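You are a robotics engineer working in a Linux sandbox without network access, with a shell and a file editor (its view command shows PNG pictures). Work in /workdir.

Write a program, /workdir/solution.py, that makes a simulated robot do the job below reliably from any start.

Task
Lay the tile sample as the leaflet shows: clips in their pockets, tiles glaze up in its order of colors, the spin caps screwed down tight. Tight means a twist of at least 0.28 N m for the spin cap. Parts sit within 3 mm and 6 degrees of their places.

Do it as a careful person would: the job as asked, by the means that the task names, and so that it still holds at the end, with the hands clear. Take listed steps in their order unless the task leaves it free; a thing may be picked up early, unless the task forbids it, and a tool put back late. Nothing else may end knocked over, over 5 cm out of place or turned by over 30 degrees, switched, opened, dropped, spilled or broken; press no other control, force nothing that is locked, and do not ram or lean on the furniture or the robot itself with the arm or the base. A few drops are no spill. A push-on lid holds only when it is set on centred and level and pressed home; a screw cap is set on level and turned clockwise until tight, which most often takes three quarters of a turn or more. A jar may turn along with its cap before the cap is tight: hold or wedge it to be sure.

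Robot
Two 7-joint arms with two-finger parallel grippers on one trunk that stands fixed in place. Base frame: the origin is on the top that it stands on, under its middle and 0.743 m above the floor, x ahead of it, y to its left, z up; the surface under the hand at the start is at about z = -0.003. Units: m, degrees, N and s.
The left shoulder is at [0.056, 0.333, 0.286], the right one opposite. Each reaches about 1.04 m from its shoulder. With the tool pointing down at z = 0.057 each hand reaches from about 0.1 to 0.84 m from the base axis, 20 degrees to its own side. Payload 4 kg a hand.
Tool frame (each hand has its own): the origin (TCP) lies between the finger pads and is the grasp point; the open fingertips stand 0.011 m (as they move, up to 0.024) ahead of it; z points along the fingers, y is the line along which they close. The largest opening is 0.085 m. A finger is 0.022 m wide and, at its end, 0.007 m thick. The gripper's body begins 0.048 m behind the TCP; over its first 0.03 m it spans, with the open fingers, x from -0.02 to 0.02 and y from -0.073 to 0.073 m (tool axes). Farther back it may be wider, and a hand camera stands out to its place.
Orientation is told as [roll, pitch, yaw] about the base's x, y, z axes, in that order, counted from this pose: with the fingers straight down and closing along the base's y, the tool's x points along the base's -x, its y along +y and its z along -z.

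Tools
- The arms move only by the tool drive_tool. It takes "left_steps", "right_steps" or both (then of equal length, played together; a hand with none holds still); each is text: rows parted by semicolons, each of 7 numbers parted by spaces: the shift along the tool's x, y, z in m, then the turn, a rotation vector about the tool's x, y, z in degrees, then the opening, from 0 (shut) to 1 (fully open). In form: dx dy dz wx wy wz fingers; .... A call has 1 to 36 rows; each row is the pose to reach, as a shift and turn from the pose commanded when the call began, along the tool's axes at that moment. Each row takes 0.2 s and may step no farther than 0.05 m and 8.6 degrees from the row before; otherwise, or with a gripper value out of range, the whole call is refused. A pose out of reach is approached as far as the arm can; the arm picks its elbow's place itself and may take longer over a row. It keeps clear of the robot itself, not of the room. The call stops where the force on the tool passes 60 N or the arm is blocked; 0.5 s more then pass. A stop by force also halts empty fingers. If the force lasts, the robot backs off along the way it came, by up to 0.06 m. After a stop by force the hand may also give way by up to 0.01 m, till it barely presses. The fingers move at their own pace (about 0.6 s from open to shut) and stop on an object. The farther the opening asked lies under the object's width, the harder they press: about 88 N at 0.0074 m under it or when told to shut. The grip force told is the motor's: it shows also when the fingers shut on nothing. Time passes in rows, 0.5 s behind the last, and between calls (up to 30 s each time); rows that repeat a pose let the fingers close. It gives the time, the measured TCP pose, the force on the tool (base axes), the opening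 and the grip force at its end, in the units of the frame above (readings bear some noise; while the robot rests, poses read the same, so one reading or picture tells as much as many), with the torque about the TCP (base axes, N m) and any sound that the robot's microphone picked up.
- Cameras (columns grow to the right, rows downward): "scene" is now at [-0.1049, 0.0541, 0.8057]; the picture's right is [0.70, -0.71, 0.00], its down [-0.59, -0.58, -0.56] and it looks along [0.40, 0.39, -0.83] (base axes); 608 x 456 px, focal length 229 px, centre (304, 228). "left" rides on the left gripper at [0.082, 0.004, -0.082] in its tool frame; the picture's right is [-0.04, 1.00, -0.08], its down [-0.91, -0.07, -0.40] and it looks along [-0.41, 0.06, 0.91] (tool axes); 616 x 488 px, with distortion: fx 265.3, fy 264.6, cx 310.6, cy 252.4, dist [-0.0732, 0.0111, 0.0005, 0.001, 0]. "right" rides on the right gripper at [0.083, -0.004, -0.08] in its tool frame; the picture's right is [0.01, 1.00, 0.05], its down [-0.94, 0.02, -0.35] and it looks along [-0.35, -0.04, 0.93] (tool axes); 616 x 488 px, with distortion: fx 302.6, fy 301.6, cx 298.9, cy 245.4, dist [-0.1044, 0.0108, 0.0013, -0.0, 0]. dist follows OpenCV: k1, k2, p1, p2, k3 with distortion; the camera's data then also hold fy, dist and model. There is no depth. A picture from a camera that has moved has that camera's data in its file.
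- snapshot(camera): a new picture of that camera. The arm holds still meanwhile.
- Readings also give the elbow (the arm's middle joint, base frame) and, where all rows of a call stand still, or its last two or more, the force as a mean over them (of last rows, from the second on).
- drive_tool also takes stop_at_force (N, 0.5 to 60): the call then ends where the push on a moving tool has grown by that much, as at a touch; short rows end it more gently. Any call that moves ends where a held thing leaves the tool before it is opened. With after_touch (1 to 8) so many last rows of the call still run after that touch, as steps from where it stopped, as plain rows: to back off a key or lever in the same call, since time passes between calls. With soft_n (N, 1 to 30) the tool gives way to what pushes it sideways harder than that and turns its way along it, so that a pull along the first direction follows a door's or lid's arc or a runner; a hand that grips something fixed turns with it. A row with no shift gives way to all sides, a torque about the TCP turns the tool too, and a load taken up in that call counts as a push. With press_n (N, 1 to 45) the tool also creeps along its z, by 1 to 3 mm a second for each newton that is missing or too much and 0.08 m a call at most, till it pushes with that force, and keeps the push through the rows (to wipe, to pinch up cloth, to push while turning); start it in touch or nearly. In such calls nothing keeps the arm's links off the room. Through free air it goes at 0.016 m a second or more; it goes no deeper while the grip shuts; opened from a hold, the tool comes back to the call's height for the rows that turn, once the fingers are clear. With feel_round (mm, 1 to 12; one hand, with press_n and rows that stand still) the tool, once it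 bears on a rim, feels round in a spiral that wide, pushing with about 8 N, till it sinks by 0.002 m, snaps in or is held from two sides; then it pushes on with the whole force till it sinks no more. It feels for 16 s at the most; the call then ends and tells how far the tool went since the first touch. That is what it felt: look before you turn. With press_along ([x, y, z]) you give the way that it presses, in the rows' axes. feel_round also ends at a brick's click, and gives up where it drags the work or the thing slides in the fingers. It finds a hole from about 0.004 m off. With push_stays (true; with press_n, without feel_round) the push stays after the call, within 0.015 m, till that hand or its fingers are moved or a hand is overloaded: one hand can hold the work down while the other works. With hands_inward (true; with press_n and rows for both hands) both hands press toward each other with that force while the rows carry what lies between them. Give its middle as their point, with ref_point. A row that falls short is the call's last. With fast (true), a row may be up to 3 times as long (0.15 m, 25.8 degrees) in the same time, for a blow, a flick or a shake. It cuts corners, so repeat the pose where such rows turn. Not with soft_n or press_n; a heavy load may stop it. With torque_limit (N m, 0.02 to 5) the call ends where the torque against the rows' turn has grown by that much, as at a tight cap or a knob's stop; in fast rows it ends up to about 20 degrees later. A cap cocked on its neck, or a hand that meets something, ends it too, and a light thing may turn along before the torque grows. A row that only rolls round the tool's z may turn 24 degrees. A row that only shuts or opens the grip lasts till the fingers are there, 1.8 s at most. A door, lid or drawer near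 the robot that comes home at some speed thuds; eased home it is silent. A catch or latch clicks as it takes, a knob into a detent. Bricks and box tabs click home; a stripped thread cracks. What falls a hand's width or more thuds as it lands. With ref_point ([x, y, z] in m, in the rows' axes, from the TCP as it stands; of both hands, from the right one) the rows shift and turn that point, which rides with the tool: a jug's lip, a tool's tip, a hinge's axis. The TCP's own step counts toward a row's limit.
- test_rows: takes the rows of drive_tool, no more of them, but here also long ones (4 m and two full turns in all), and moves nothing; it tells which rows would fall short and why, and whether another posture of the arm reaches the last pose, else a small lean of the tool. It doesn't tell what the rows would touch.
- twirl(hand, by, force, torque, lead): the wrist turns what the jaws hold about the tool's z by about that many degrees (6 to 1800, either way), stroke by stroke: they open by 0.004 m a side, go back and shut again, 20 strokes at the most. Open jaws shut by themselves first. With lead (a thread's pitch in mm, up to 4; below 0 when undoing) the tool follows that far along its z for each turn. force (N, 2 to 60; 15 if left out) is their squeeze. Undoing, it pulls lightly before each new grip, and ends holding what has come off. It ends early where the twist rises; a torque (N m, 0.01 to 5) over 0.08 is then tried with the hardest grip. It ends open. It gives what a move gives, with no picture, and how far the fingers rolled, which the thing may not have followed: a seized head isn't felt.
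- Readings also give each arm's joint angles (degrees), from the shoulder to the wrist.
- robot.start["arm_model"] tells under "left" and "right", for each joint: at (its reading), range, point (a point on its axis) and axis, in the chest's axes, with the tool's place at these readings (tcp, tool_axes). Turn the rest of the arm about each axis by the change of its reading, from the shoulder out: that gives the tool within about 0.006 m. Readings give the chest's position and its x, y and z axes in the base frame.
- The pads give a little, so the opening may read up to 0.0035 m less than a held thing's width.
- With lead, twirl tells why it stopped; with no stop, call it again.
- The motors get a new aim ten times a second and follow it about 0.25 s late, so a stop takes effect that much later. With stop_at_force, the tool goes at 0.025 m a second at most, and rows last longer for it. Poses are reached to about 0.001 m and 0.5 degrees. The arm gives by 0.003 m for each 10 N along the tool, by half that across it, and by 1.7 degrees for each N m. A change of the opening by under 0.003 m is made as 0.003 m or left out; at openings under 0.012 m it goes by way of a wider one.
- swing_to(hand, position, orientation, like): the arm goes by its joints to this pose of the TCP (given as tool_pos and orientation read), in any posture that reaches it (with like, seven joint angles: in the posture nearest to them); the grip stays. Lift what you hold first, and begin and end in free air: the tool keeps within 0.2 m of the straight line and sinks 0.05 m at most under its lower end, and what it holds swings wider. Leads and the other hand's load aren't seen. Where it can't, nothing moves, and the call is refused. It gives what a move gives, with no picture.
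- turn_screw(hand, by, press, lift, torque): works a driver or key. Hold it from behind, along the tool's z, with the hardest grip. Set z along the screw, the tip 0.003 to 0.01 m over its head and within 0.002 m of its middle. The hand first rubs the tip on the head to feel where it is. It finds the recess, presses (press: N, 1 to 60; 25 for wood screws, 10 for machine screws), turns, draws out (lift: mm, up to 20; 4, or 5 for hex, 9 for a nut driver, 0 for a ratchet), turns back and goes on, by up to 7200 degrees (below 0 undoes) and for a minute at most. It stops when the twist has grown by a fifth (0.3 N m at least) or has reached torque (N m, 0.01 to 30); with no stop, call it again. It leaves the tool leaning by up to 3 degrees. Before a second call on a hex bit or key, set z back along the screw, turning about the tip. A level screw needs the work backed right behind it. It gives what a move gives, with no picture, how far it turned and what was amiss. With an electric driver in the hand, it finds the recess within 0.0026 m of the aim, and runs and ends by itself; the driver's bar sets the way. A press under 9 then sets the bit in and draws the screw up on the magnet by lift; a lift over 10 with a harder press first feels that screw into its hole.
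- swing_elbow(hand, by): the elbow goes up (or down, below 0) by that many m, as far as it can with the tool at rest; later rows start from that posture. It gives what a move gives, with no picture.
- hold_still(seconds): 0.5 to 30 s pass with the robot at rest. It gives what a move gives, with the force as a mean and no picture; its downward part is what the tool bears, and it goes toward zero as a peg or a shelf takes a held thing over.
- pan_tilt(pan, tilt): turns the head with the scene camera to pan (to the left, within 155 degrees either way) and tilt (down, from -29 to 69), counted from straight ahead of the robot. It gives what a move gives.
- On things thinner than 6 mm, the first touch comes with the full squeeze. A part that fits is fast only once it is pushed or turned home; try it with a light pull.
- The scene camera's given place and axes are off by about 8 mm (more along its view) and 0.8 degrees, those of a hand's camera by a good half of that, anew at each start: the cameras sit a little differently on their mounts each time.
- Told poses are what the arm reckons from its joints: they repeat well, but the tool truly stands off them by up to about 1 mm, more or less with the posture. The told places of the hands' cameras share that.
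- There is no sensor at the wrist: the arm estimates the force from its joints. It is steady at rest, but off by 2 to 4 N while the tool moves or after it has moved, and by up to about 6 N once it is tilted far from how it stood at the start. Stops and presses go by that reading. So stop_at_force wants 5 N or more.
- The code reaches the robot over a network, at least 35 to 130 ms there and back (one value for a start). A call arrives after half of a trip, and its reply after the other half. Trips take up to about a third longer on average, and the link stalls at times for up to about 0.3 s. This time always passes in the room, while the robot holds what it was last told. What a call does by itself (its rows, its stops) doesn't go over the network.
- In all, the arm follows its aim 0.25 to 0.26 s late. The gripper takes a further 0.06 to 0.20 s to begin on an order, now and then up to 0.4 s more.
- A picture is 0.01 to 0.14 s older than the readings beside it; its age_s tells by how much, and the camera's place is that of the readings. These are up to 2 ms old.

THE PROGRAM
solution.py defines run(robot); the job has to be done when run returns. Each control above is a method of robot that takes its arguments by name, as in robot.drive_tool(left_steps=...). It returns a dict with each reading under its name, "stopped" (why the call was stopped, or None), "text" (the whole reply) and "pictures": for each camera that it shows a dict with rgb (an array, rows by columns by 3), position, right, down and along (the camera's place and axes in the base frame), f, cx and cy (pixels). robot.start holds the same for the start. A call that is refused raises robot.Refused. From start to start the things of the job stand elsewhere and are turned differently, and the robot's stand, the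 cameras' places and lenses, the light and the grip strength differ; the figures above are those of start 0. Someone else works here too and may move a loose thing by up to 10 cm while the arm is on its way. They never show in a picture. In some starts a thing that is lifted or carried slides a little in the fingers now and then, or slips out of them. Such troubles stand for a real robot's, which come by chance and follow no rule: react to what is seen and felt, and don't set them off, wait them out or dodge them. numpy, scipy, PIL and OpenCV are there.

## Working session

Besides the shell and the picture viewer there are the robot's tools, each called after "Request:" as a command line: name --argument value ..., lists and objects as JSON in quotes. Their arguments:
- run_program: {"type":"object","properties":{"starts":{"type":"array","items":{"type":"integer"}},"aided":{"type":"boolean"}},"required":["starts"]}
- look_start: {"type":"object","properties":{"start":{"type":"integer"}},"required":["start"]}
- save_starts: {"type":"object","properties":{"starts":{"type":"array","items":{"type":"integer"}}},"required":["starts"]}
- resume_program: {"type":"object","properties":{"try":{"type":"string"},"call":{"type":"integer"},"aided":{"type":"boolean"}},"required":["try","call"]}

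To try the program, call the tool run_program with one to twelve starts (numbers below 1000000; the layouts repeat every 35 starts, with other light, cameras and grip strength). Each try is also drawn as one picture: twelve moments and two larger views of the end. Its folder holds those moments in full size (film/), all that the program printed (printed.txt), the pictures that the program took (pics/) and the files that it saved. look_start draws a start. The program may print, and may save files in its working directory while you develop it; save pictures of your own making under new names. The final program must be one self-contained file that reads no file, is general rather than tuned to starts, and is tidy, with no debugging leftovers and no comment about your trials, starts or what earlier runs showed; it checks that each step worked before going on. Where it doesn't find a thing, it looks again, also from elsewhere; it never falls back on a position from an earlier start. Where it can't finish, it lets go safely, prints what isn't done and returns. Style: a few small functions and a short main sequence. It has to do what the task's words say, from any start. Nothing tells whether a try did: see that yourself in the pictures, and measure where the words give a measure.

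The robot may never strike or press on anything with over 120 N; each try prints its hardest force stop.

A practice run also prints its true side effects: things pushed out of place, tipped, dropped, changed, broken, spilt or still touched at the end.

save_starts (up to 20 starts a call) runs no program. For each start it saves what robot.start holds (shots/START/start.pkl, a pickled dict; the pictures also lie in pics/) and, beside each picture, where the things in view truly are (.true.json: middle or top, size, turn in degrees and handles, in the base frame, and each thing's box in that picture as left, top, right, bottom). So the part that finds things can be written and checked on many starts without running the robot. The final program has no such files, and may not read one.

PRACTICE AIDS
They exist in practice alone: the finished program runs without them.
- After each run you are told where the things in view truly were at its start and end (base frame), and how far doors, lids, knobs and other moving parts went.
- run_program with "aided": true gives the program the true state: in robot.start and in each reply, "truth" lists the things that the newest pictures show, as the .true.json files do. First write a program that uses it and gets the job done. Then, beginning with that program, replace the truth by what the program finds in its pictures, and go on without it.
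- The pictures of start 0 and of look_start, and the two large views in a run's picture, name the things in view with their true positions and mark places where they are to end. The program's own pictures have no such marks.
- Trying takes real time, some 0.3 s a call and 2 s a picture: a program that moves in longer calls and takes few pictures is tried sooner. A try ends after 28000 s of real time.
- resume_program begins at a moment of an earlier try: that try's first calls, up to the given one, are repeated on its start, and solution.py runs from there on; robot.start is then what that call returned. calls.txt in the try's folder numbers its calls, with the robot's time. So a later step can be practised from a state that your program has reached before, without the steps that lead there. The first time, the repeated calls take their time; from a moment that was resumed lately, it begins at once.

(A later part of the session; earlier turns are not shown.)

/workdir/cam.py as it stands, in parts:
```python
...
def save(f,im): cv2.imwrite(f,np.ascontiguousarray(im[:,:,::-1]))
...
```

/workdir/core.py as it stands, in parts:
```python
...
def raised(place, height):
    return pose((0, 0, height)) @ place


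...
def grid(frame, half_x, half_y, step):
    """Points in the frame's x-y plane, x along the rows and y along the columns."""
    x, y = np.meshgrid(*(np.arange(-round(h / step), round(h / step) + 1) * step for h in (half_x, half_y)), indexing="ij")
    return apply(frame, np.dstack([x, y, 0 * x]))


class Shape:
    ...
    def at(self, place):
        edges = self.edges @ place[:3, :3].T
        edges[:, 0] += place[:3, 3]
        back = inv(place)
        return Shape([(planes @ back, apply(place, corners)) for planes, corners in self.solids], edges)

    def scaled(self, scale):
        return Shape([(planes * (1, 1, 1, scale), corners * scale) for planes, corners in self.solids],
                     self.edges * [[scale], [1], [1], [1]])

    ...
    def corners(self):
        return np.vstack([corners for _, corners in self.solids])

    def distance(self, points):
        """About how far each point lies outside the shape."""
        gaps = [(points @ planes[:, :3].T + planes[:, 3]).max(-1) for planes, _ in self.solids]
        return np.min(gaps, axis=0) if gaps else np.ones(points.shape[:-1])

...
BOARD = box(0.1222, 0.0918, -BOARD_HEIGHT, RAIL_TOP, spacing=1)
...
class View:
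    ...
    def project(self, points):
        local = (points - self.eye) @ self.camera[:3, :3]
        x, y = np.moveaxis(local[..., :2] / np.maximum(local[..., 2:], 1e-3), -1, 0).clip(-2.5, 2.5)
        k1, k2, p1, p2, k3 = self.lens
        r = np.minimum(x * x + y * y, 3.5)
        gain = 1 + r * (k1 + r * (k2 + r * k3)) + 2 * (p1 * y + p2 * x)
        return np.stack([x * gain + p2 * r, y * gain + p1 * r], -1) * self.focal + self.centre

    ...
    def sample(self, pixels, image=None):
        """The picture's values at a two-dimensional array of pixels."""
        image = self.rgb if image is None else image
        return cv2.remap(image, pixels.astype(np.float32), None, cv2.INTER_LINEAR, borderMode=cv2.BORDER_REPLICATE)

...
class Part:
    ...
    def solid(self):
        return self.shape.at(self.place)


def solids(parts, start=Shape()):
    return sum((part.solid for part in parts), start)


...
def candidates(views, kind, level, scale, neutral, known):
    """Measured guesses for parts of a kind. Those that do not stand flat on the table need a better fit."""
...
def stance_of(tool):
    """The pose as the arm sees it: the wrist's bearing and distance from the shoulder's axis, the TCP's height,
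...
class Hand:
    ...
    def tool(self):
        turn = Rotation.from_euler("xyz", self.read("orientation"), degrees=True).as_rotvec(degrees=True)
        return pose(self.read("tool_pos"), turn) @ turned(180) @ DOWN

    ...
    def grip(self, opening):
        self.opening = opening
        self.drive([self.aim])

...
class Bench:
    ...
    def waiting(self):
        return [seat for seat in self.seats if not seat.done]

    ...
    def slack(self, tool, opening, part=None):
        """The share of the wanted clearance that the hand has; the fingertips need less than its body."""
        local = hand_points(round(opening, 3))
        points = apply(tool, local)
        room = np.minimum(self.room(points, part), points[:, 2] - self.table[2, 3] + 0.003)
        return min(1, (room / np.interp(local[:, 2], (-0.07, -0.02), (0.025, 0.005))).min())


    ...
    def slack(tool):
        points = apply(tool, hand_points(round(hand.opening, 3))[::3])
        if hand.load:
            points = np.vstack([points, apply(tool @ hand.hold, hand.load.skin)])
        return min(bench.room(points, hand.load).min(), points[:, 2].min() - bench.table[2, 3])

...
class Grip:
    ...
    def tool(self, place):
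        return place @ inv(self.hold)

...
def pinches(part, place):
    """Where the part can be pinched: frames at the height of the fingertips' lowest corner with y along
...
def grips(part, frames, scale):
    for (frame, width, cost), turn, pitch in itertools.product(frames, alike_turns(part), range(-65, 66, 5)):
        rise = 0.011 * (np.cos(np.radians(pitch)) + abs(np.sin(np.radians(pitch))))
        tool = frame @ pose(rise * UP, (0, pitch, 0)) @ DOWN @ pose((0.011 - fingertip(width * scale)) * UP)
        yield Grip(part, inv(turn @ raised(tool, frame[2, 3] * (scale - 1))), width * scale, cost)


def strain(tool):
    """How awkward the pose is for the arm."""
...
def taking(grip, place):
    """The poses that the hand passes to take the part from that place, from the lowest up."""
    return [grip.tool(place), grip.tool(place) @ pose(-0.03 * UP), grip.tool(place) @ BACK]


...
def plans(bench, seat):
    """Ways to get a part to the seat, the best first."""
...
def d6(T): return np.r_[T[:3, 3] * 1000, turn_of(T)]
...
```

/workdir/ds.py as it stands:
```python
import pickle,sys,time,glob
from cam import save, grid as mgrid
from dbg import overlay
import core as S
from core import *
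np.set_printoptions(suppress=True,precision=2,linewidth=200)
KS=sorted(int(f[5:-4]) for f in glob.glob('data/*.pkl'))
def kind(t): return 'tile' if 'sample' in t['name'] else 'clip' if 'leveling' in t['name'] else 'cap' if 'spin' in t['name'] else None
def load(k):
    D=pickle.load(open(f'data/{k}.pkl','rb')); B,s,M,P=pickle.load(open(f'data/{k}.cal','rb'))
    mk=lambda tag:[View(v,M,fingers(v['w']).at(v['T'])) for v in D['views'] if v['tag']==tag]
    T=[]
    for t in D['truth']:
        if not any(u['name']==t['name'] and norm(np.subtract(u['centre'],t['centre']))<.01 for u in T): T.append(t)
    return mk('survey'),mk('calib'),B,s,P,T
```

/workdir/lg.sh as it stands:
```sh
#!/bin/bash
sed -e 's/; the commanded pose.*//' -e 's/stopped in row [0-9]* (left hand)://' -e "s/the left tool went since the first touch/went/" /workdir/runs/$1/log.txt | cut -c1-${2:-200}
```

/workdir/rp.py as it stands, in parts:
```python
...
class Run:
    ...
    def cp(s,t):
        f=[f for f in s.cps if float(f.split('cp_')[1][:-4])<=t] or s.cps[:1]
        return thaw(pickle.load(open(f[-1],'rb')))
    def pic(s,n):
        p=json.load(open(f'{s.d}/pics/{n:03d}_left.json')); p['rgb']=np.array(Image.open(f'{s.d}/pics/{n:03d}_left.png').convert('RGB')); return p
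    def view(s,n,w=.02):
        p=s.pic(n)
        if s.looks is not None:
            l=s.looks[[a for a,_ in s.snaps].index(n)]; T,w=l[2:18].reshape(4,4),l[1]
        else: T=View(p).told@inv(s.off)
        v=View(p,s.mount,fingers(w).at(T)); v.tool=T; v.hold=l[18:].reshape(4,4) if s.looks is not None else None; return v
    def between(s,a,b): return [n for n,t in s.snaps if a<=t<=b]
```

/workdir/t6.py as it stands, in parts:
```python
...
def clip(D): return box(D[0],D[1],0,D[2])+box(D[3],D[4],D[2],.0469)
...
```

```bash
cd /workdir && cat dbg.py | head -30; ./lg.sh 031_start32 190 | grep -n -A32 'PLAN fetch blue' | head -36 | cut -c1-150; cat > t32.py <<'E'
from rp import *
from PIL import Image
r=Run('031_start16'); h,b=r.cp(400); ns=r.between(358,453); vs=[r.view(n) for n in ns]
P=np.array([.275,.316,.02]); o=Image.new('RGB',(1200,400))
for i,(n,v) in enumerate(zip(ns,vs)):
    p=v.project(P).astype(int); o.paste(Image.fromarray(r.pic(n)['rgb']).crop((p[0]-30,p[1]-30,p[0]+30,p[1]+30)).resize((200,200),Image.LANCZOS),(i%6*200,i//6*200))
o.save('o.png')
fixed=solids(b.laid, b.stand + BOARD.scaled(b.scale).at(b.board))
for p in candidates(vs,'clip',b.table,b.scale,b.neutral,fixed):
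    core = 0.6 * p.solid.edges[:, 0] + 0.4 * p.solid.corners().mean(0)
    print(round(p.score,2),d6(p.place),fixed.distance(core).min())
print(d6(b.board))
E
python t32.py
```

```text
import numpy as np, cv2
from cam import grid, save, truth, load
import pickle
np.set_printoptions(suppress=True,precision=2,linewidth=170)
def overlay(S,view,items,zoom=4,size=110,at=None,others=None):
    px=[S.outline(view,sh,T,others or S.Shape())[1] for sh,T in items]
    c=(px[0].min(0)+px[0].max(0))/2 if at is None and len(px[0]) else np.array(at if at is not None else (308,244))
    size=np.array([size,size]) if np.isscalar(size) else np.array(size)
    o=c-size/2
    M=np.array([[zoom,0,-o[0]*zoom],[0,zoom,-o[1]*zoom]],float)
    im=cv2.warpAffine(view.rgb,M,tuple((size*zoom).astype(int)),flags=cv2.INTER_CUBIC).clip(0,255).astype(np.uint8)
    for k,p in enumerate(px):
        for u in (p-o)*zoom: cv2.circle(im,(int(round(u[0])),int(round(u[1]))),1,[(0,255,255),(255,0,255),(0,255,0)][k%3],-1)
    return im
79:PLAN fetch blue tile final 0.2 1.9 w 0.0466 pitch 5 [38.5 384.3 24.6 40.9 -3.3 3.8] [-9.9 255.2 46.4 -85.6 5.0 0.4] 772.2 real 965
80-  seen blue tile 0.87 [-0.4 -0.0 0.0 -0.0 0.0 -0.1]
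81-  seen blue tile 1.0 [1.0 -0.1 0.1 0.0 0.0 -0.0]
82-  gripped 0.0464 0.0466 [-0.1 -0.2 -0.2 -0.3 -0.2 0.3] [0.8, 0.2, 1.9]
83-  held 1.0 [0.6 0.1 -0.5 -0.1 -0.4 -0.2] 1.3 0.0464 
84-  held 0.93 [1.3 0.0 0.4 -0.0 2.7 -0.1] 5.0 0.0464 SLID
85-  square [0.0 0.4 13.3 0.2 -0.1 0.0]
86-  touch [0.3 0.6 4.1 0.0 0.1 0.1] [-0.2, 0.0, 0.4]
87-  AFTER blue tile 1.0 [2.6 -0.4 3.1 0.7 -0.5 0.0]
88-  probe -0.5 [-60.0 0.0 3.0]
89-  probe 2.3 [-60.0 0.0 1.6]
90-  RUBBED [-0.7 -2.4 -0.0] [-0.8, 1.9, 11.0]
91-  AFTER blue tile 0.9 [-0.9 -0.7 5.2 2.9 -4.2 -0.3]
92-  probe -0.2 [20.0 0.0 3.0]
93-  probe 2.8 [-0.0 -0.0 1.6]
94-  RUBBED [-1.4 1.8 -0.0] [0.9, -1.6, 10.7]
95-  AFTER blue tile 0.89 [-0.8 -0.3 5.0 2.0 -3.8 0.2]
96-  probe -0.9 [-20.0 -0.0 3.0]
97-  probe 2.5 [-20.0 0.0 1.6]
98-  RUBBED [-0.3 1.6 -0.0] [-0.4, -2.2, 10.7]
99-  AFTER blue tile 0.79 [-1.8 -1.7 8.5 5.1 2.2 1.2]
100-  probe -9.7 [80.0 -0.0 3.0]
101-  RUBBED [-3.6 1.9 -0.0] [3.4, -3.8, 10.5]
102-  probe 2.6 [-80.1 0.0 1.6]
103-  RUBBED [-1.3 1.7 -0.0] [0.5, -2.0, 11.0]
104-  AFTER blue tile 0.81 [-1.6 -3.2 12.0 5.5 1.3 0.1]
105-  probe -9.6 [-60.0 0.0 3.0]
106-  RUBBED [-4.1 1.8 -0.0] [3.8, -1.7, 8.6]
107-  probe 2.6 [80.1 -0.0 1.6]
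108-  RUBBED [-3.9 1.8 -0.0] [1.8, -1.0, 10.5]
109-  AFTER blue tile 0.65 [2.5 -2.8 16.0 3.4 -2.4 -0.3]
110-  probe -9.8 [80.0 -0.0 3.0]
111-  RUBBED [-3.3 -1.9 -0.0] [2.7, 3.9, 9.5]
--
114:PLAN fetch blue tile final 0.2 1.9 w 0.0466 pitch 5 [3.7 281.0 54.8 80.7 -2.1 3.8] [-9.9 255.2 46.4 -85.6 5.0 0.4] 1039.3 real 1183
115-  seen blue tile 0.68 [2.2 -0.7 1.5 -2.7 0.6 0.1]
0.61 [275.37 315.37  -5.72  -0.     0.    95.92] -0.008601484900436435
0.61 [275.36 315.38  -5.72   0.     0.    97.91] -0.008601786766443019
0.51 [276.   315.79  -5.72   0.     0.   116.32] -0.008607664866243233
0.35 [ 277.81  314.17   -5.72    0.      0.   -165.9 ] -0.008607428716161799
0.49 [ 274.68  314.89   -5.72   -0.     -0.   -108.59] -0.008605663738060682
0.61 [275.35 315.35  -5.72  -0.    -0.   -86.05] -0.008601454206894388
0.59 [275.07 315.3    6.27   0.51   0.98  95.57] 0.00044508658063928223
0.58 [275.13 315.4    5.96   0.81   0.23 103.52] 0.00016195392510173594
0.29 [272.06 313.43   7.46   1.02  -2.54 154.17] 0.0013975491341941173
0.28 [277.89 316.8    8.53   0.63   0.61 177.27] 0.002780928504247113
0.37 [ 272.82  315.12    3.04   -2.88    0.13 -128.26] -0.0030608973784366535
0.57 [275.14 315.27   6.36  -0.91   0.8  -90.11] 0.0005316334060036752
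0.2 [264.98 314.74  28.47  91.78  80.86  57.19] 0.002809053212613233
0.16 [278.85 313.61  29.95 122.22  41.91 -94.99] 0.0064537554221081785
0.25 [ 241.24 -195.51   -5.7     0.     -0.    153.45] 0.336392944486379
0.3 [ 234.35 -198.4    -5.72   -0.     -0.   -168.25] 0.3401866434336608
0.21 [ 247.4  -191.92   -5.74    0.      0.   -148.89] 0.3318261463179739
0.29 [ 241.29 -200.22   -5.71   -0.      0.   -121.41] 0.34137771525374516
0.23 [ 249.19 -198.36   -5.72    0.     -0.    -92.79] 0.3414465847358841
0.31 [ 234.28 -199.48   -5.72   -0.     -0.    -48.22] 0.34052536106511355
0.22 [ 237.18 -198.11   -3.53   -9.04    0.21  160.31] 0.3397460696679772
0.2 [ 234.75 -196.79   -3.96   -0.19    0.25 -170.33] 0.3387316460333836
0.21 [ 242.41 -193.74   -0.59   -7.83    7.62 -137.96] 0.33448961850357833
0.21 [ 237.25 -190.79    1.35   -5.41    2.77 -108.63] 0.33330128236671996
0.15 [ 249.45 -196.3    -2.9     3.68   -2.56  -88.1 ] 0.33887388825809095
0.19 [ 243.98 -190.25    1.37   -3.24    3.98  -51.92] 0.3303950406231225
0.25 [ 245.93 -173.08   15.04  103.93    0.52   -2.86] 0.3286064434797362
0.36 [ 236.68 -185.06   10.71   83.03   93.89  -44.01] 0.3370471948897078
0.0 [359.94 306.82  -5.73   0.     0.    84.  ] -0.00864664679555188
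0.63 [359.71 306.37  -5.73  -0.    -0.   103.77] -0.008646866374846119
0.47 [358.4  306.31  -5.73  -0.    -0.   130.37] -0.00864731576519573
0.36 [360.58 306.36  -5.72   0.     0.   158.3 ] -0.008643830942894434
0.51 [ 360.13  305.92   -5.73   -0.      0.   -140.43] -0.008647935873985112
0.62 [ 359.79  307.46   -5.73    0.      0.   -115.8 ] -0.008646171928931941
-0.1 [359.94 306.82   5.78   0.     0.    84.  ] -0.0012143002123845559
0.52 [360.82 306.77   5.39  -1.89  -0.06 105.81] -0.0012002311821937006
0.25 [360.58 305.57   6.52   1.76  -3.35 140.18] -0.0010499878108367056
0.29 [356.18 308.36   5.46  10.99   2.3  172.37] -0.0015741136648018527
0.31 [ 360.88  306.92    7.04    1.34   -0.2  -148.31] -0.001048121695156723
0.56 [ 360.64  307.59    5.11    1.91   -0.5  -117.06] -0.001212524762650824
0.14 [354.42 306.1   22.58  75.62  70.8   70.1 ] -0.0006294645883879735
0.07 [353.66 307.32  23.23   5.21  96.68  -9.38] -0.0011850577226179548
0.0 [418.1  380.13  -5.73   0.     0.    84.  ] -0.008593405372369873
0.63 [419.02 380.54  -5.73  -0.     0.    99.28] -0.008593351615061478
0.5 [419.42 381.5   -5.73  -0.     0.   122.28] -0.008593384194338105
0.4 [ 420.04  379.34   -5.73   -0.     -0.   -179.37] -0.008592978966755153
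0.37 [ 419.39  381.27   -5.73   -0.     -0.   -145.99] -0.008590855674516803
0.67 [ 418.73  381.02   -5.73   -0.      0.   -112.76] -0.008592232449284367
0.11 [418.41 379.65   5.55   1.27  -0.22  84.11] -0.0012037408705145025
0.55 [418.9  380.84   5.76  -0.11   0.82 104.05] -0.0011269966579699475
0.39 [419.4  380.69   4.15  -0.53   2.79 127.34] -0.001934339221217829
0.34 [421.98 378.78   5.3   -9.99   0.43 174.42] -0.001304634393006824
0.31 [ 420.4   380.68    2.69    2.66    0.81 -155.12] -0.0032560080475981575
0.55 [ 418.64  381.11    5.95    0.09    0.7  -115.2 ] -0.0011332661672588396
0.29 [414.76 383.12  19.92  85.01  65.38  37.6 ] -0.0040012886752109535
0.23 [420.22 384.05  20.54 129.01  31.47 -81.2 ] -0.006891539163457005
0.11 [ 769.83 -145.68   -5.73    0.     -0.     97.74] 0.24328409926505518
0.09 [ 768.52 -147.42   -5.73    0.     -0.    131.71] 0.2431682791108586
0.15 [ 770.32 -148.81   -5.73    0.     -0.    174.58] 0.24676941430111804
0.08 [ 770.27 -147.43   -5.73    0.      0.   -171.27] 0.24401732286917294
0.05 [ 775.02 -145.34   -5.73   -0.      0.   -133.95] 0.24067117707650815
0.12 [ 771.32 -138.7    -5.73    0.      0.   -107.21] 0.23624322420220728
0.05 [ 767.38 -144.97    2.6     6.67    0.81  105.02] 0.242325389383451
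0.04 [ 775.87 -142.65    7.23    5.2     4.88  137.95] 0.23745845890202522
0.05 [ 767.89 -149.02    3.34    5.13   -2.27  161.17] 0.2460040288209122
0.04 [ 769.39 -146.13    7.82    0.5     1.91 -159.94] 0.2422103777828919
0.04 [ 770.64 -145.72    3.01   -3.13    4.65 -134.22] 0.24166146018365872
0.04 [ 770.61 -138.21   -0.18   -1.87    4.96 -107.36] 0.23604237514342052
0.15 [ 764.98 -152.18   23.34   23.69  116.99  112.78] 0.2288491142010704
0.17 [ 769.1  -131.92   25.08   64.6    99.91  -51.25] 0.23892977862896098
[362.69 346.36   8.6   -0.06  -0.02  -4.86]
```

View /workdir/o.png

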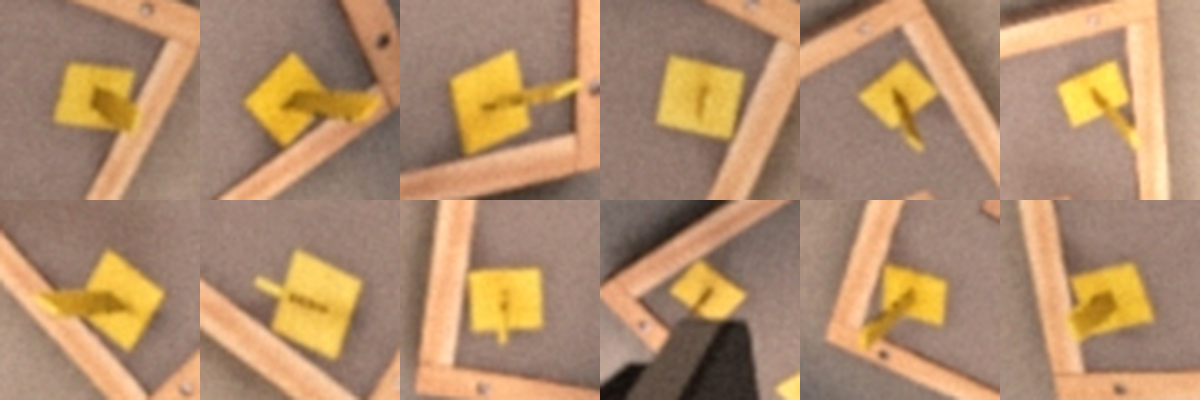

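```bash
cd /workdir && cat > t33.py <<'E'
from rp import *
from PIL import Image
import sys
r=Run(sys.argv[1]); t0,t1=float(sys.argv[2]),float(sys.argv[3]); h,b=r.cp(t0); ns=r.between(t0,t1)[:8]
o=Image.new('RGB',(1400,2*290))
for i,n in enumerate(ns):
    v=r.view(n); g=grid(raised(b.board,.009),.144,.174,.001)
    im=v.sample(v.project(g))[::-1,::-1].clip(0,255).astype(np.uint8)
    o.paste(Image.fromarray(im),(i%4*350,i//4*290))
o.save('o.png'); print([(n,t) for n,t in r.snaps if n in ns])
E
python t33.py 031_start32 790 1045
```

```text
[(712, 796.2), (718, 808.3), (729, 820.5), (750, 850.2), (772, 886.6), (793, 920.2), (816, 964.9), (839, 1003.0)]
```

View /workdir/o.png

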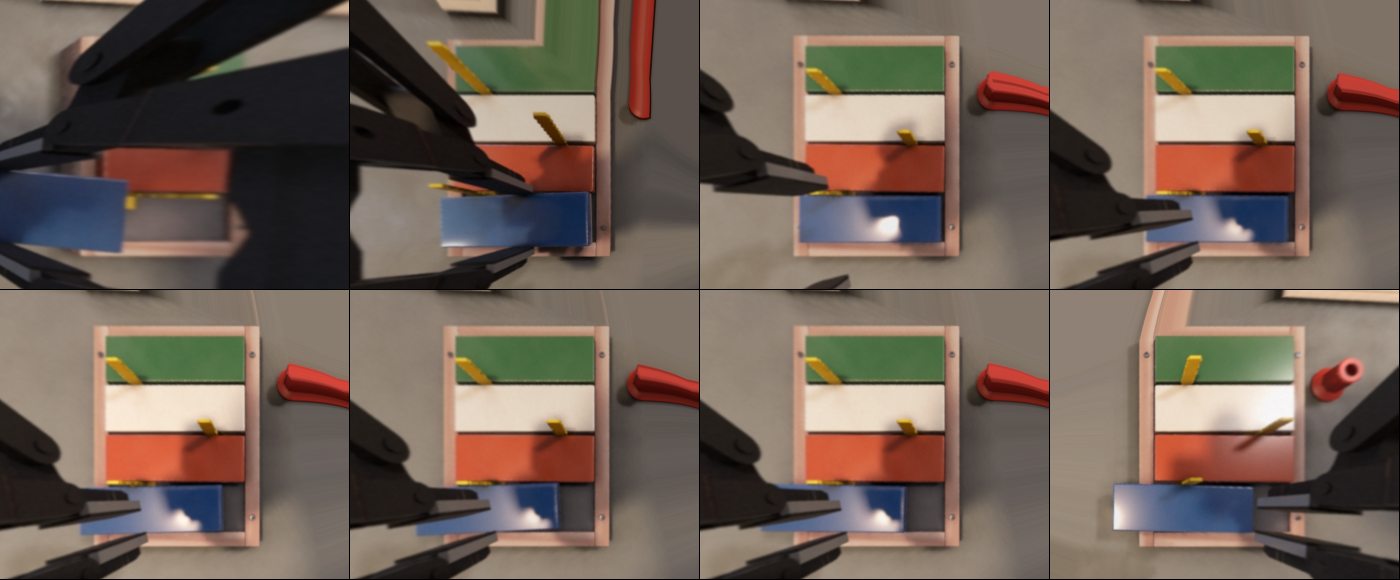

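```bash
cd /workdir && cat > t34.py <<'E'
from rp import *
from PIL import Image
import sys
r=Run('031_start32'); h,b=r.cp(2100)
p=[p for p in b.parts if p not in b.laid][0]; print(d6(p.place))
G=list(grips(p,pinches(p,p.place),b.scale)); out=[]
for g in G:
    T=taking(g,p.place); s=max(strain(t) for t in T)
    if s<np.inf: out.append((min(b.slack(t,g.opening,p) for t in T),s,[round(b.slack(t,g.opening,p),2) for t in T],stance_of(T[0])*(1,1e3,1e3,1,1,1)))
for o in sorted(out,key=lambda o:-o[0])[:5]: print(o)
P=plans(b,b.waiting[0]); print(len(P)); 
for q in P[:3]: print(q.cost,q.final,stance_of(q.grip.tool(p.place))*(1,1e3,1e3,1,1,1))
C=b.clutter.data; near=C[norm((C-p.place[:3,3])[:,:2],axis=1)<.06]; print(len(near)); print(np.round((near-p.place[:3,3])*1e3)[:20].tolist())
ns=r.between(2040,2131); o=Image.new('RGB',(1200,800))
for i,n in enumerate([ns[k] for k in (0,4,5,6,7,11)]):
    v=r.view(n); im=r.pic(n)['rgb'].copy()
    for u in v.project(C[norm((C-p.place[:3,3])[:,:2],axis=1)<.09]): cv2.circle(im,(int(u[0]),int(u[1])),0,(0,255,255),-1)
    c=v.project(p.place[:3,3]).astype(int); o.paste(Image.fromarray(im).crop((c[0]-100,c[1]-100,c[0]+100,c[1]+100)).resize((400,400),Image.LANCZOS),(i%3*400,i//3*400))
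o.save('o.png')
E
python t34.py
```

```text
[385.89 -45.57  -2.48   0.    -0.    63.94]
(1, np.float64(7.321047682699754), [1, 1, 1], array([-37.05, 333.15,  32.61, 146.  , -19.57, -29.02]))
(1, np.float64(6.713893245149582), [1, 1, 1], array([-15.  , 392.79,  28.24, -86.05, -59.86,  -4.13]))
(1, np.float64(5.562959817931681), [1, 1, 1], array([-17.19, 394.12,  29.48, -83.86, -54.68,  -5.88]))
(1, np.float64(5.853098828256465), [1, 1, 1], array([-17.58, 321.71,  28.24, -68.48, -55.82, -22.01]))
(1, np.float64(4.929154945333188), [1, 1, 1], array([-20.03, 327.55,  29.48, -66.02, -50.25, -22.35]))
774
1.5964821263124196 True [-52.28 494.61  31.47 -93.77   4.99  -0.33]
1.6076628783988323 True [-52.28 494.61  31.47 -93.77   4.99  -0.33]
1.6216643728815667 True [-52.28 494.61  31.47 -93.77   4.99  -0.33]
54
[[-46.0, -38.0, 78.0], [-42.0, -42.0, 70.0], [-42.0, -42.0, 78.0], [-42.0, -42.0, 86.0], [-42.0, -38.0, 70.0], [-42.0, -38.0, 78.0], [-42.0, -38.0, 86.0], [-42.0, -34.0, 70.0], [-42.0, -34.0, 78.0], [-38.0, -46.0, 70.0], [-38.0, -46.0, 74.0], [-38.0, -46.0, 78.0], [-38.0, -42.0, 66.0], [-38.0, -42.0, 70.0], [-38.0, -42.0, 78.0], [-38.0, -42.0, 86.0], [-38.0, -38.0, 70.0], [-38.0, -38.0, 78.0], [-38.0, -34.0, 70.0], [-38.0, -34.0, 74.0]]
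```

View /workdir/o.png

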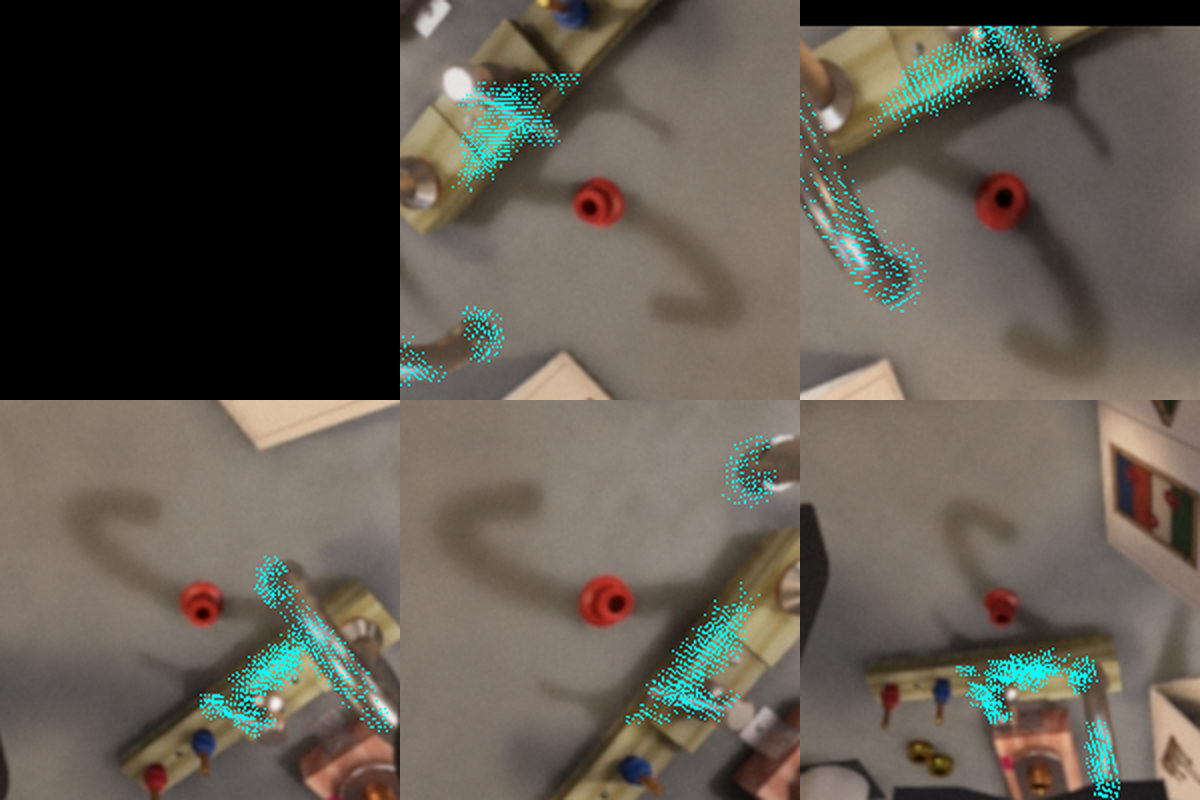

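```bash
cd /workdir && wc -l src/*.py && cat src/i_skills.py
```

```text
  151 src/a_geo.py
   56 src/b_models.py
  132 src/c_view.py
  102 src/d_board.py
  146 src/e_parts.py
  150 src/f_hand.py
  219 src/g_bench.py
  184 src/h_plan.py
  325 src/i_skills.py
   48 src/z_debug.py
 1513 total
# ---------------------------------------------------------------- handling the parts

def confirm(views, bench, part):
    """Measure a loose part from close by, and make sure that it is still there."""
    old = part.place #D
    on_table = tilt_of(part.place) < 0.5 and abs(part.place[2, 3] - bench.table[2, 3]) < 0.001
    seen = bench.measure(views, part, ON_LEVEL if on_table else ANY_WAY / 2)
    log('  seen', seen.name, round(seen.score, 2), d6(inv(old) @ seen.place)) #D
    if seen.score < 0.6:
        raise Trouble(f"the {part.name} is not where it was")
    part.place = seen.place


def approach(hand, bench, grip):
    """Bring the fingers close to the part, measuring it on the way, and give the pose that takes it."""
    part, hand.opening = grip.part, grip.opening
    travel(hand, bench, grip.tool(part.place) @ BACK)
    confirm([hand.look()], bench, part)
    hand.settle(grip.tool(part.place) @ pose(-0.035 * UP))
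    confirm([hand.look()], bench, part)
    return grip.tool(part.place)


def drag(hand, bench, plan):
    tile = plan.grip.part
    hand.feel(raised(approach(hand, bench, plan.grip), -0.004), 0.002)
    hand.press(8)
    for place in (corner(tile, plan.goal), plan.goal):
        hand.press(8, (place - tile.place)[:3, 3])
        tile.place = place
    release(hand, bench)


def pick(hand, bench, grip):
    part, goal = grip.part, approach(hand, bench, grip)
    hand.settle(goal @ pose(-0.033 * UP))
    if hand.feel(goal, 0.004, 8):
        raise Trouble(f"the fingers met something beside the {part.name}")
    hand.settle(goal)
    hand.grip(grip.width - 0.01)
    log('  gripped', hand.read('width'), round(grip.width, 4), d6(inv(goal) @ hand.tool), hand.read('force')) #D
    if abs(hand.read("width") - grip.width) > 0.002:
        raise Trouble(f"the {part.name} is not in the fingers")
    error = inv(hand.tool) @ goal
    hand.load, hand.hold = part, pose(error[:3, 3] * (1, 0, 1), turn_of(error) * (0, 1, 0)) @ grip.hold
    hand.drive([raised(goal, 0.005), goal @ BACK], 0.012)
    check_load(hand, bench, hand.look())


def check_load(hand, bench, view):
    """Make sure that the part is in the fingers, and see whether it has slid."""
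    part, freedom = hand.load, np.array([0.004, 0.0003, 0.004, 0.3, 8, 0.3])
    shape = part.shape.at(hand.hold)
    place, share = fit([view], shape, hand.tool, freedom, bench.others(part), (14, 8, 5, 3, 2))
    slide = inv(hand.tool) @ place
    moved = norm(apply(slide, shape.corners()) - shape.corners(), axis=1).max()
    log('  held', round(share, 2), d6(slide), round(moved * 1e3, 1), hand.read('width'), 'SLID' if moved > 0.0035 else '') #D
    if share < (0.5 if moved > 0.0035 else 0.25):
        raise Trouble(f"the {part.name} has slipped")
    if moved > 0.0035:
        hand.hold = slide @ hand.hold
    part.place = hand.tool @ hand.hold


def board_shift(view, bench):
    """How the board appears moved in this view, as the arm's small errors change with its posture."""
    freedom = np.array([0.001, 0.001, 0.001, 0.2, 0.2, 0.2])
    board, share = fit([view], BOARD_LINES.scaled(bench.scale), bench.board, freedom, bench.others())
    log('  board', round(share, 2), d6(inv(bench.board) @ board)) if share < 0.85 else 0 #D
    if share < 0.6:
        raise Trouble("the board is not where it was")
    return board @ inv(bench.board)


def take_aim(hand, bench, goal):
    """Look at the load and the board together, and give the goal as it appears from here."""
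    view = hand.look()
    check_load(hand, bench, view)
    return board_shift(view, bench) @ goal


def inspect(hand, bench, seat, views=()):
    """Measure the seat's part, in the given views or from other sides, and give its pose in the seat's frame."""
    part, side = seat.part, np.copysign(80, stance_of(hand.aim)[3])
    freedom = np.array([0.001, 0.001, 0.003, 1, 1, 0]) if part.kind == "cap" else ANY_WAY / 1.5
    for view in itertools.chain(views, tour(hand, bench, seat.place, [(0.1 * UP, facing, 0) for facing in (side, 0, -side)])):
        shift = board_shift(view, bench)
        seen = bench.measure([view], part, freedom, shift)
        log('  AFTER', seen.name, round(seen.score, 2), d6(inv(shift @ seat.place) @ seen.place)) #D
        if seen.score > 0.55:
            part.place = inv(shift) @ seen.place
            return inv(seat.place) @ part.place
    raise Trouble(f"the {part.name} is not in its seat")


def set_down(hand, bench, plan):
    goal = plan.goal @ plan.grip.stoop
    travel(hand, bench, hand.bringing(raised(goal, 0.06)))
    hand.feel(hand.bringing(raised(goal, 0.006)), 0.005, 8) or hand.feel(hand.bringing(raised(goal, -0.01)))
    release(hand, bench)
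    plan.grip.part.place = plan.goal


def seat_clip(hand, bench, goal):
    """Touch the pocket's rim with the clip's foot, then press it in until it stands lower than that."""
    def height(place, **options):
        hand.drive([raised(hand.aim, 0.003), hand.bringing(raised(place, 0.007))])
        hand.settle(hand.bringing(raised(place, 0.0045)))
        z = hand.press(8, **options)
        log('  press', options, d6(inv(goal) @ hand.tool @ hand.hold), hand.read('force')) #D
        return z

    hand.drive([hand.bringing(raised(goal, 0.01))], 0.012)
    aim = take_aim(hand, bench, goal)
    on_rim = height(aim @ pose((0.004, 0.004, 0)))
    if not any(on_rim - height(aim, **options) > 0.0013 for options in ({}, {"feel_round": 2}, {"feel_round": 4})):
        raise Trouble("the clip does not sink into its pocket")


def lay_tile(hand, bench, goal):
    """Lower the tile askew between the clips' blades, square it, and let it down."""
    way = max((-1, 1), key=lambda sign: bench.clips.distance(apply(raised(goal, 0.02) @ turned(6 * sign), hand.load.skin)).min())
    hand.drive([hand.bringing(raised(goal, z) @ turned(way * yaw)) for z, yaw in ((0.06, 6), (0.016, 6), (0.014, 1.5))], 0.01)
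    aim = take_aim(hand, bench, goal)
    hand.settle(hand.bringing(raised(aim, 0.013)))
    log('  square', d6(inv(aim) @ hand.tool @ hand.hold)) #D
    hand.feel(hand.bringing(raised(aim, -0.004)))
    log('  touch', d6(inv(aim) @ hand.tool @ hand.hold), hand.read('force')) #D


def stroke(hand, angle):
    """Turn the held cap clockwise, following its thread with a slight push."""
    start = raised(hand.aim @ hand.hold, -0.0007 * angle / STROKE)
    turns = np.linspace(0, angle, 4 + int(abs(angle) / 9))[1:]
    hand.drive([hand.bringing(raised(start, -LEAD * a / 360) @ turned(-a)) for a in turns], torque_limit=0.6)
    log('   stopped') if hand.reply['stopped'] else 0 #D


def start_cap(hand, bench, goal):
    """Lower the cap over the blade until it meets the thread."""
    def threaded(**options):
        if options:
            hand.press(8, **options)
        hand.feel(raised(hand.aim, goal[2, 3] + 0.005 - (hand.aim @ hand.hold)[2, 3]), 0.002)
        log('  touch', options, d6(inv(aim) @ hand.tool @ hand.hold), hand.read('force')) #D
        return (hand.tool @ hand.hold - goal)[2, 3] < 0.026 * bench.scale

    hand.drive([hand.bringing(raised(goal, 0.043 * bench.scale))], 0.012)
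    aim = take_aim(hand, bench, goal)
    hand.settle(hand.bringing(raised(aim, 0.038 * bench.scale)))
    if not (threaded() or threaded(feel_round=4)):
        raise Trouble("the cap does not go over the blade")


def check_clip(hand, bench, seat):
    offset = inspect(hand, bench, seat)
    return norm(offset[:2, 3]) < 0.0018 and tilt_of(offset) < 2.5 and norm(turn_of(offset)) < 5


def bed_tile(hand, bench, seat, tries=6):
    """Feel the height of the tile's ends; slide one that rides on a rail or is off its place home under the fingertips."""
    def lies_right(end):
        spots = apply(seat.place, np.array([(end, -0.009, TILE_TOP), (end, 0.009, TILE_TOP)]) * bench.scale)
        spot = spots[bench.clips.distance(spots + 0.02 * UP).argmax()]
        home = (spot - apply(seat.part.place @ inv(seat.place), spot)) * (1, 1, 0)
        right = probe(hand, bench, spot) < 0.0013 and norm(home) < 0.003
        if not right:
            hand.press(10, home + 0.001 * unit(home))
            log('  RUBBED', home * 1e3, hand.read('force')) #D
        release(hand, bench)
        return right

    for _ in range(tries):
        inspect(hand, bench, seat)
        if lies_right(-0.057) & lies_right(0.057):
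            return True
    return False


def turn_cap(hand, plan, gap, twist):
    """Give the cap that stands so high over its goal one stroke, in small steps once it is near the tiles.
    The twist is what the arm is relieved of as the fingers open; gives the last one."""
    hand.drive([hand.bringing(raised(plan.goal, gap))], 0.01)
    rest = STROKE
    while rest > 1 and twist < TIGHT:
        angle = rest if gap > 0.003 else min(rest, np.interp(twist, (0.1, 0.3), (15, 5)))
        hand.grip(plan.grip.width - 0.01)
        snap = hand.read("ft_torque")[2], hand.read('width') #D
        stroke(hand, angle)
        at, f = d6(inv(plan.goal) @ hand.tool @ hand.hold), hand.read('force') #D
        strained = hand.read("ft_torque")[2]
        hand.grip(plan.grip.opening)
        rest, twist = rest - angle, strained - hand.read("ft_torque")[2]
        log('  turn', round(angle), round(gap * 1e3, 1), round(twist, 2), snap, f, at) if twist > 0.12 else 0 #D
    return twist


def free_cap(hand, plan, gap):
    """Turn a cap that has jammed high on its thread back."""
    hand.drive([hand.bringing(raised(plan.goal, gap) @ turned(-a)) for a in (0, STROKE)], 0.01)
    hand.grip(plan.grip.width - 0.01)
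    stroke(hand, -STROKE)
    hand.grip(plan.grip.opening)
    return 0


def reach_over(hand, bench, seat):
    """Bring the open hand over a cap that is on its clip, and give the plan for turning it."""
    plan = choose(hand, plans_at_seat(bench, seat, seat.part), "reach")
    hand.opening, hand.hold = plan.grip.opening, plan.grip.hold
    travel(hand, bench, hand.bringing(raised(plan.goal, 0.06)))
    return plan


def tighten(hand, bench, seat, twist=0):
    """Screw the cap down until it lies on the tiles and holds against the twist asked for."""
    plan = reach_over(hand, bench, seat)
    above = hand.aim
    for _ in range(10):
        gap = inspect(hand, bench, seat, [hand.look()])[2, 3]
        if twist >= TIGHT and gap < 0.006:
            return True
        travel(hand, bench, above)
        if twist >= TIGHT:
            twist = free_cap(hand, plan, gap)
        for _ in range(6):
            twist = turn_cap(hand, plan, gap, twist)
            gap = max(gap - LEAD * bench.scale * STROKE / 360, 0)
            seat.part.place = raised(seat.place, gap)
            if twist >= TIGHT:
                break
        hand.drive([raised(hand.aim, 0.03), above], 0.012)
    raise Trouble("a cap does not get tight")


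def recheck(hand, bench):
    """Make sure that the caps have not dragged a tile off its bed, or slide it home and tighten them again.
    Gives the seats of the tiles that stay off it."""
    for _ in range(3):
        astray = [seat for seat in bench.seats if seat.part.kind == "tile" and not bed_tile(hand, bench, seat, 1)]
        if not astray:
            break
        log('RECHECK FAILED') #D
        for seat in (seat for seat in bench.seats if seat.name == "cap"):
            tighten(hand, bench, seat, 0.3)
    return astray


def fill(hand, bench, seat):
    """Take the next step for that seat: bring its part nearer, fit it in, or finish it."""
    if seat.part:
        seat.done = {"clip": check_clip, "tile": bed_tile, "cap": tighten}[seat.part.kind](hand, bench, seat)
        seat.part = seat.part if seat.done else None
        return
    plan = choose(hand, plans(bench, seat), "fetch")
    part = plan.grip.part
    bench.tried.append(plan.grip.tool(part.place))
    if plan.grip.width == 0:
        return drag(hand, bench, plan)
    pick(hand, bench, plan.grip)
    if not plan.final:
        return set_down(hand, bench, plan)
    travel(hand, bench, hand.bringing(raised(plan.goal, 0.06)))
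    {"clip": seat_clip, "tile": lay_tile, "cap": start_cap}[part.kind](hand, bench, plan.goal)
    seat.part, part.place, hand.load = part, seat.place, None
    if part.kind == "cap":
        part.place = raised(seat.place, (hand.tool @ hand.hold - seat.place)[2, 3])
        stroke(hand, STROKE)
    release(hand, bench)


def let_go(hand, bench):
    """Put down whatever the hand still holds, on a free spot or else straight below, and lift the hand clear."""
    log('let go', hand.read('width'), hand.read('finger_force'), hand.read('force'), d6(hand.tool)[:3], hand.reply['clock']) #D
    if hand.load and hand.read("width") > max(hand.opening + 0.004, 0.0015):
        hand.look() #D
        grip = Grip(hand.load, hand.hold, hand.read("width"), 0)
        with contextlib.suppress(Trouble):
            hand.drive([raised(hand.aim, max(bench.board[2, 3] + 0.06 - (hand.aim @ hand.hold)[2, 3], 0))], 0.01)
            return set_down(hand, bench, choose(hand, cheapest(plans_to_table(bench, hand.load, [grip])), "put down"))
        hand.feel(raised(hand.aim, bench.table[2, 3] - hand.aim[2, 3]), 0.004, 8)
    if hand.load or hand.aim[2, 3] < 0.15:
        release(hand, bench)


def work(hand, bench):
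    """Fill the seats in their order."""
    for _ in range(50):
        checkpoint(hand, bench) #D
        if not bench.waiting:
            for seat in recheck(hand, bench):
                seat.done = False
            return
        fill(hand, bench, bench.waiting[0])
    raise Trouble("the work does not get on")


def attempt(robot, hand, bench, spread):
    """Look over the work place, from stops spread that wide, and do what is still to be done."""
    let_go(hand, bench)
    if bench.seats:
        learn_parts(bench, list(tour(hand, bench, bench.board @ np.diag([spread, spread, 1, 1]), OVERVIEW)))
    else:
        spot_board(robot, hand, bench)
        survey(hand, bench)
    work(hand, bench)


def run(robot):
    hand, bench = Hand(robot), Bench()
    get_ready(robot, hand)
    for spread in (1, 1, 1.3, 0.7) * 4:
        try:
            attempt(robot, hand, bench, spread)
            break
        except (Trouble, robot.Refused) as trouble:
            print(f"Looking again, as {trouble}.")
            if give_up(hand, trouble): break #D
    with contextlib.suppress(Trouble, robot.Refused):
        let_go(hand, bench)
        travel(hand, bench, lookout(bench.board[:3, 3] + 0.3 * UP, 0))
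    undone = [seat.name for seat in bench.waiting] if bench.seats else ["all parts"]
    print("Not in place: " + ", ".join(undone) if undone else "The tile sample is laid and the caps are tight.")
```

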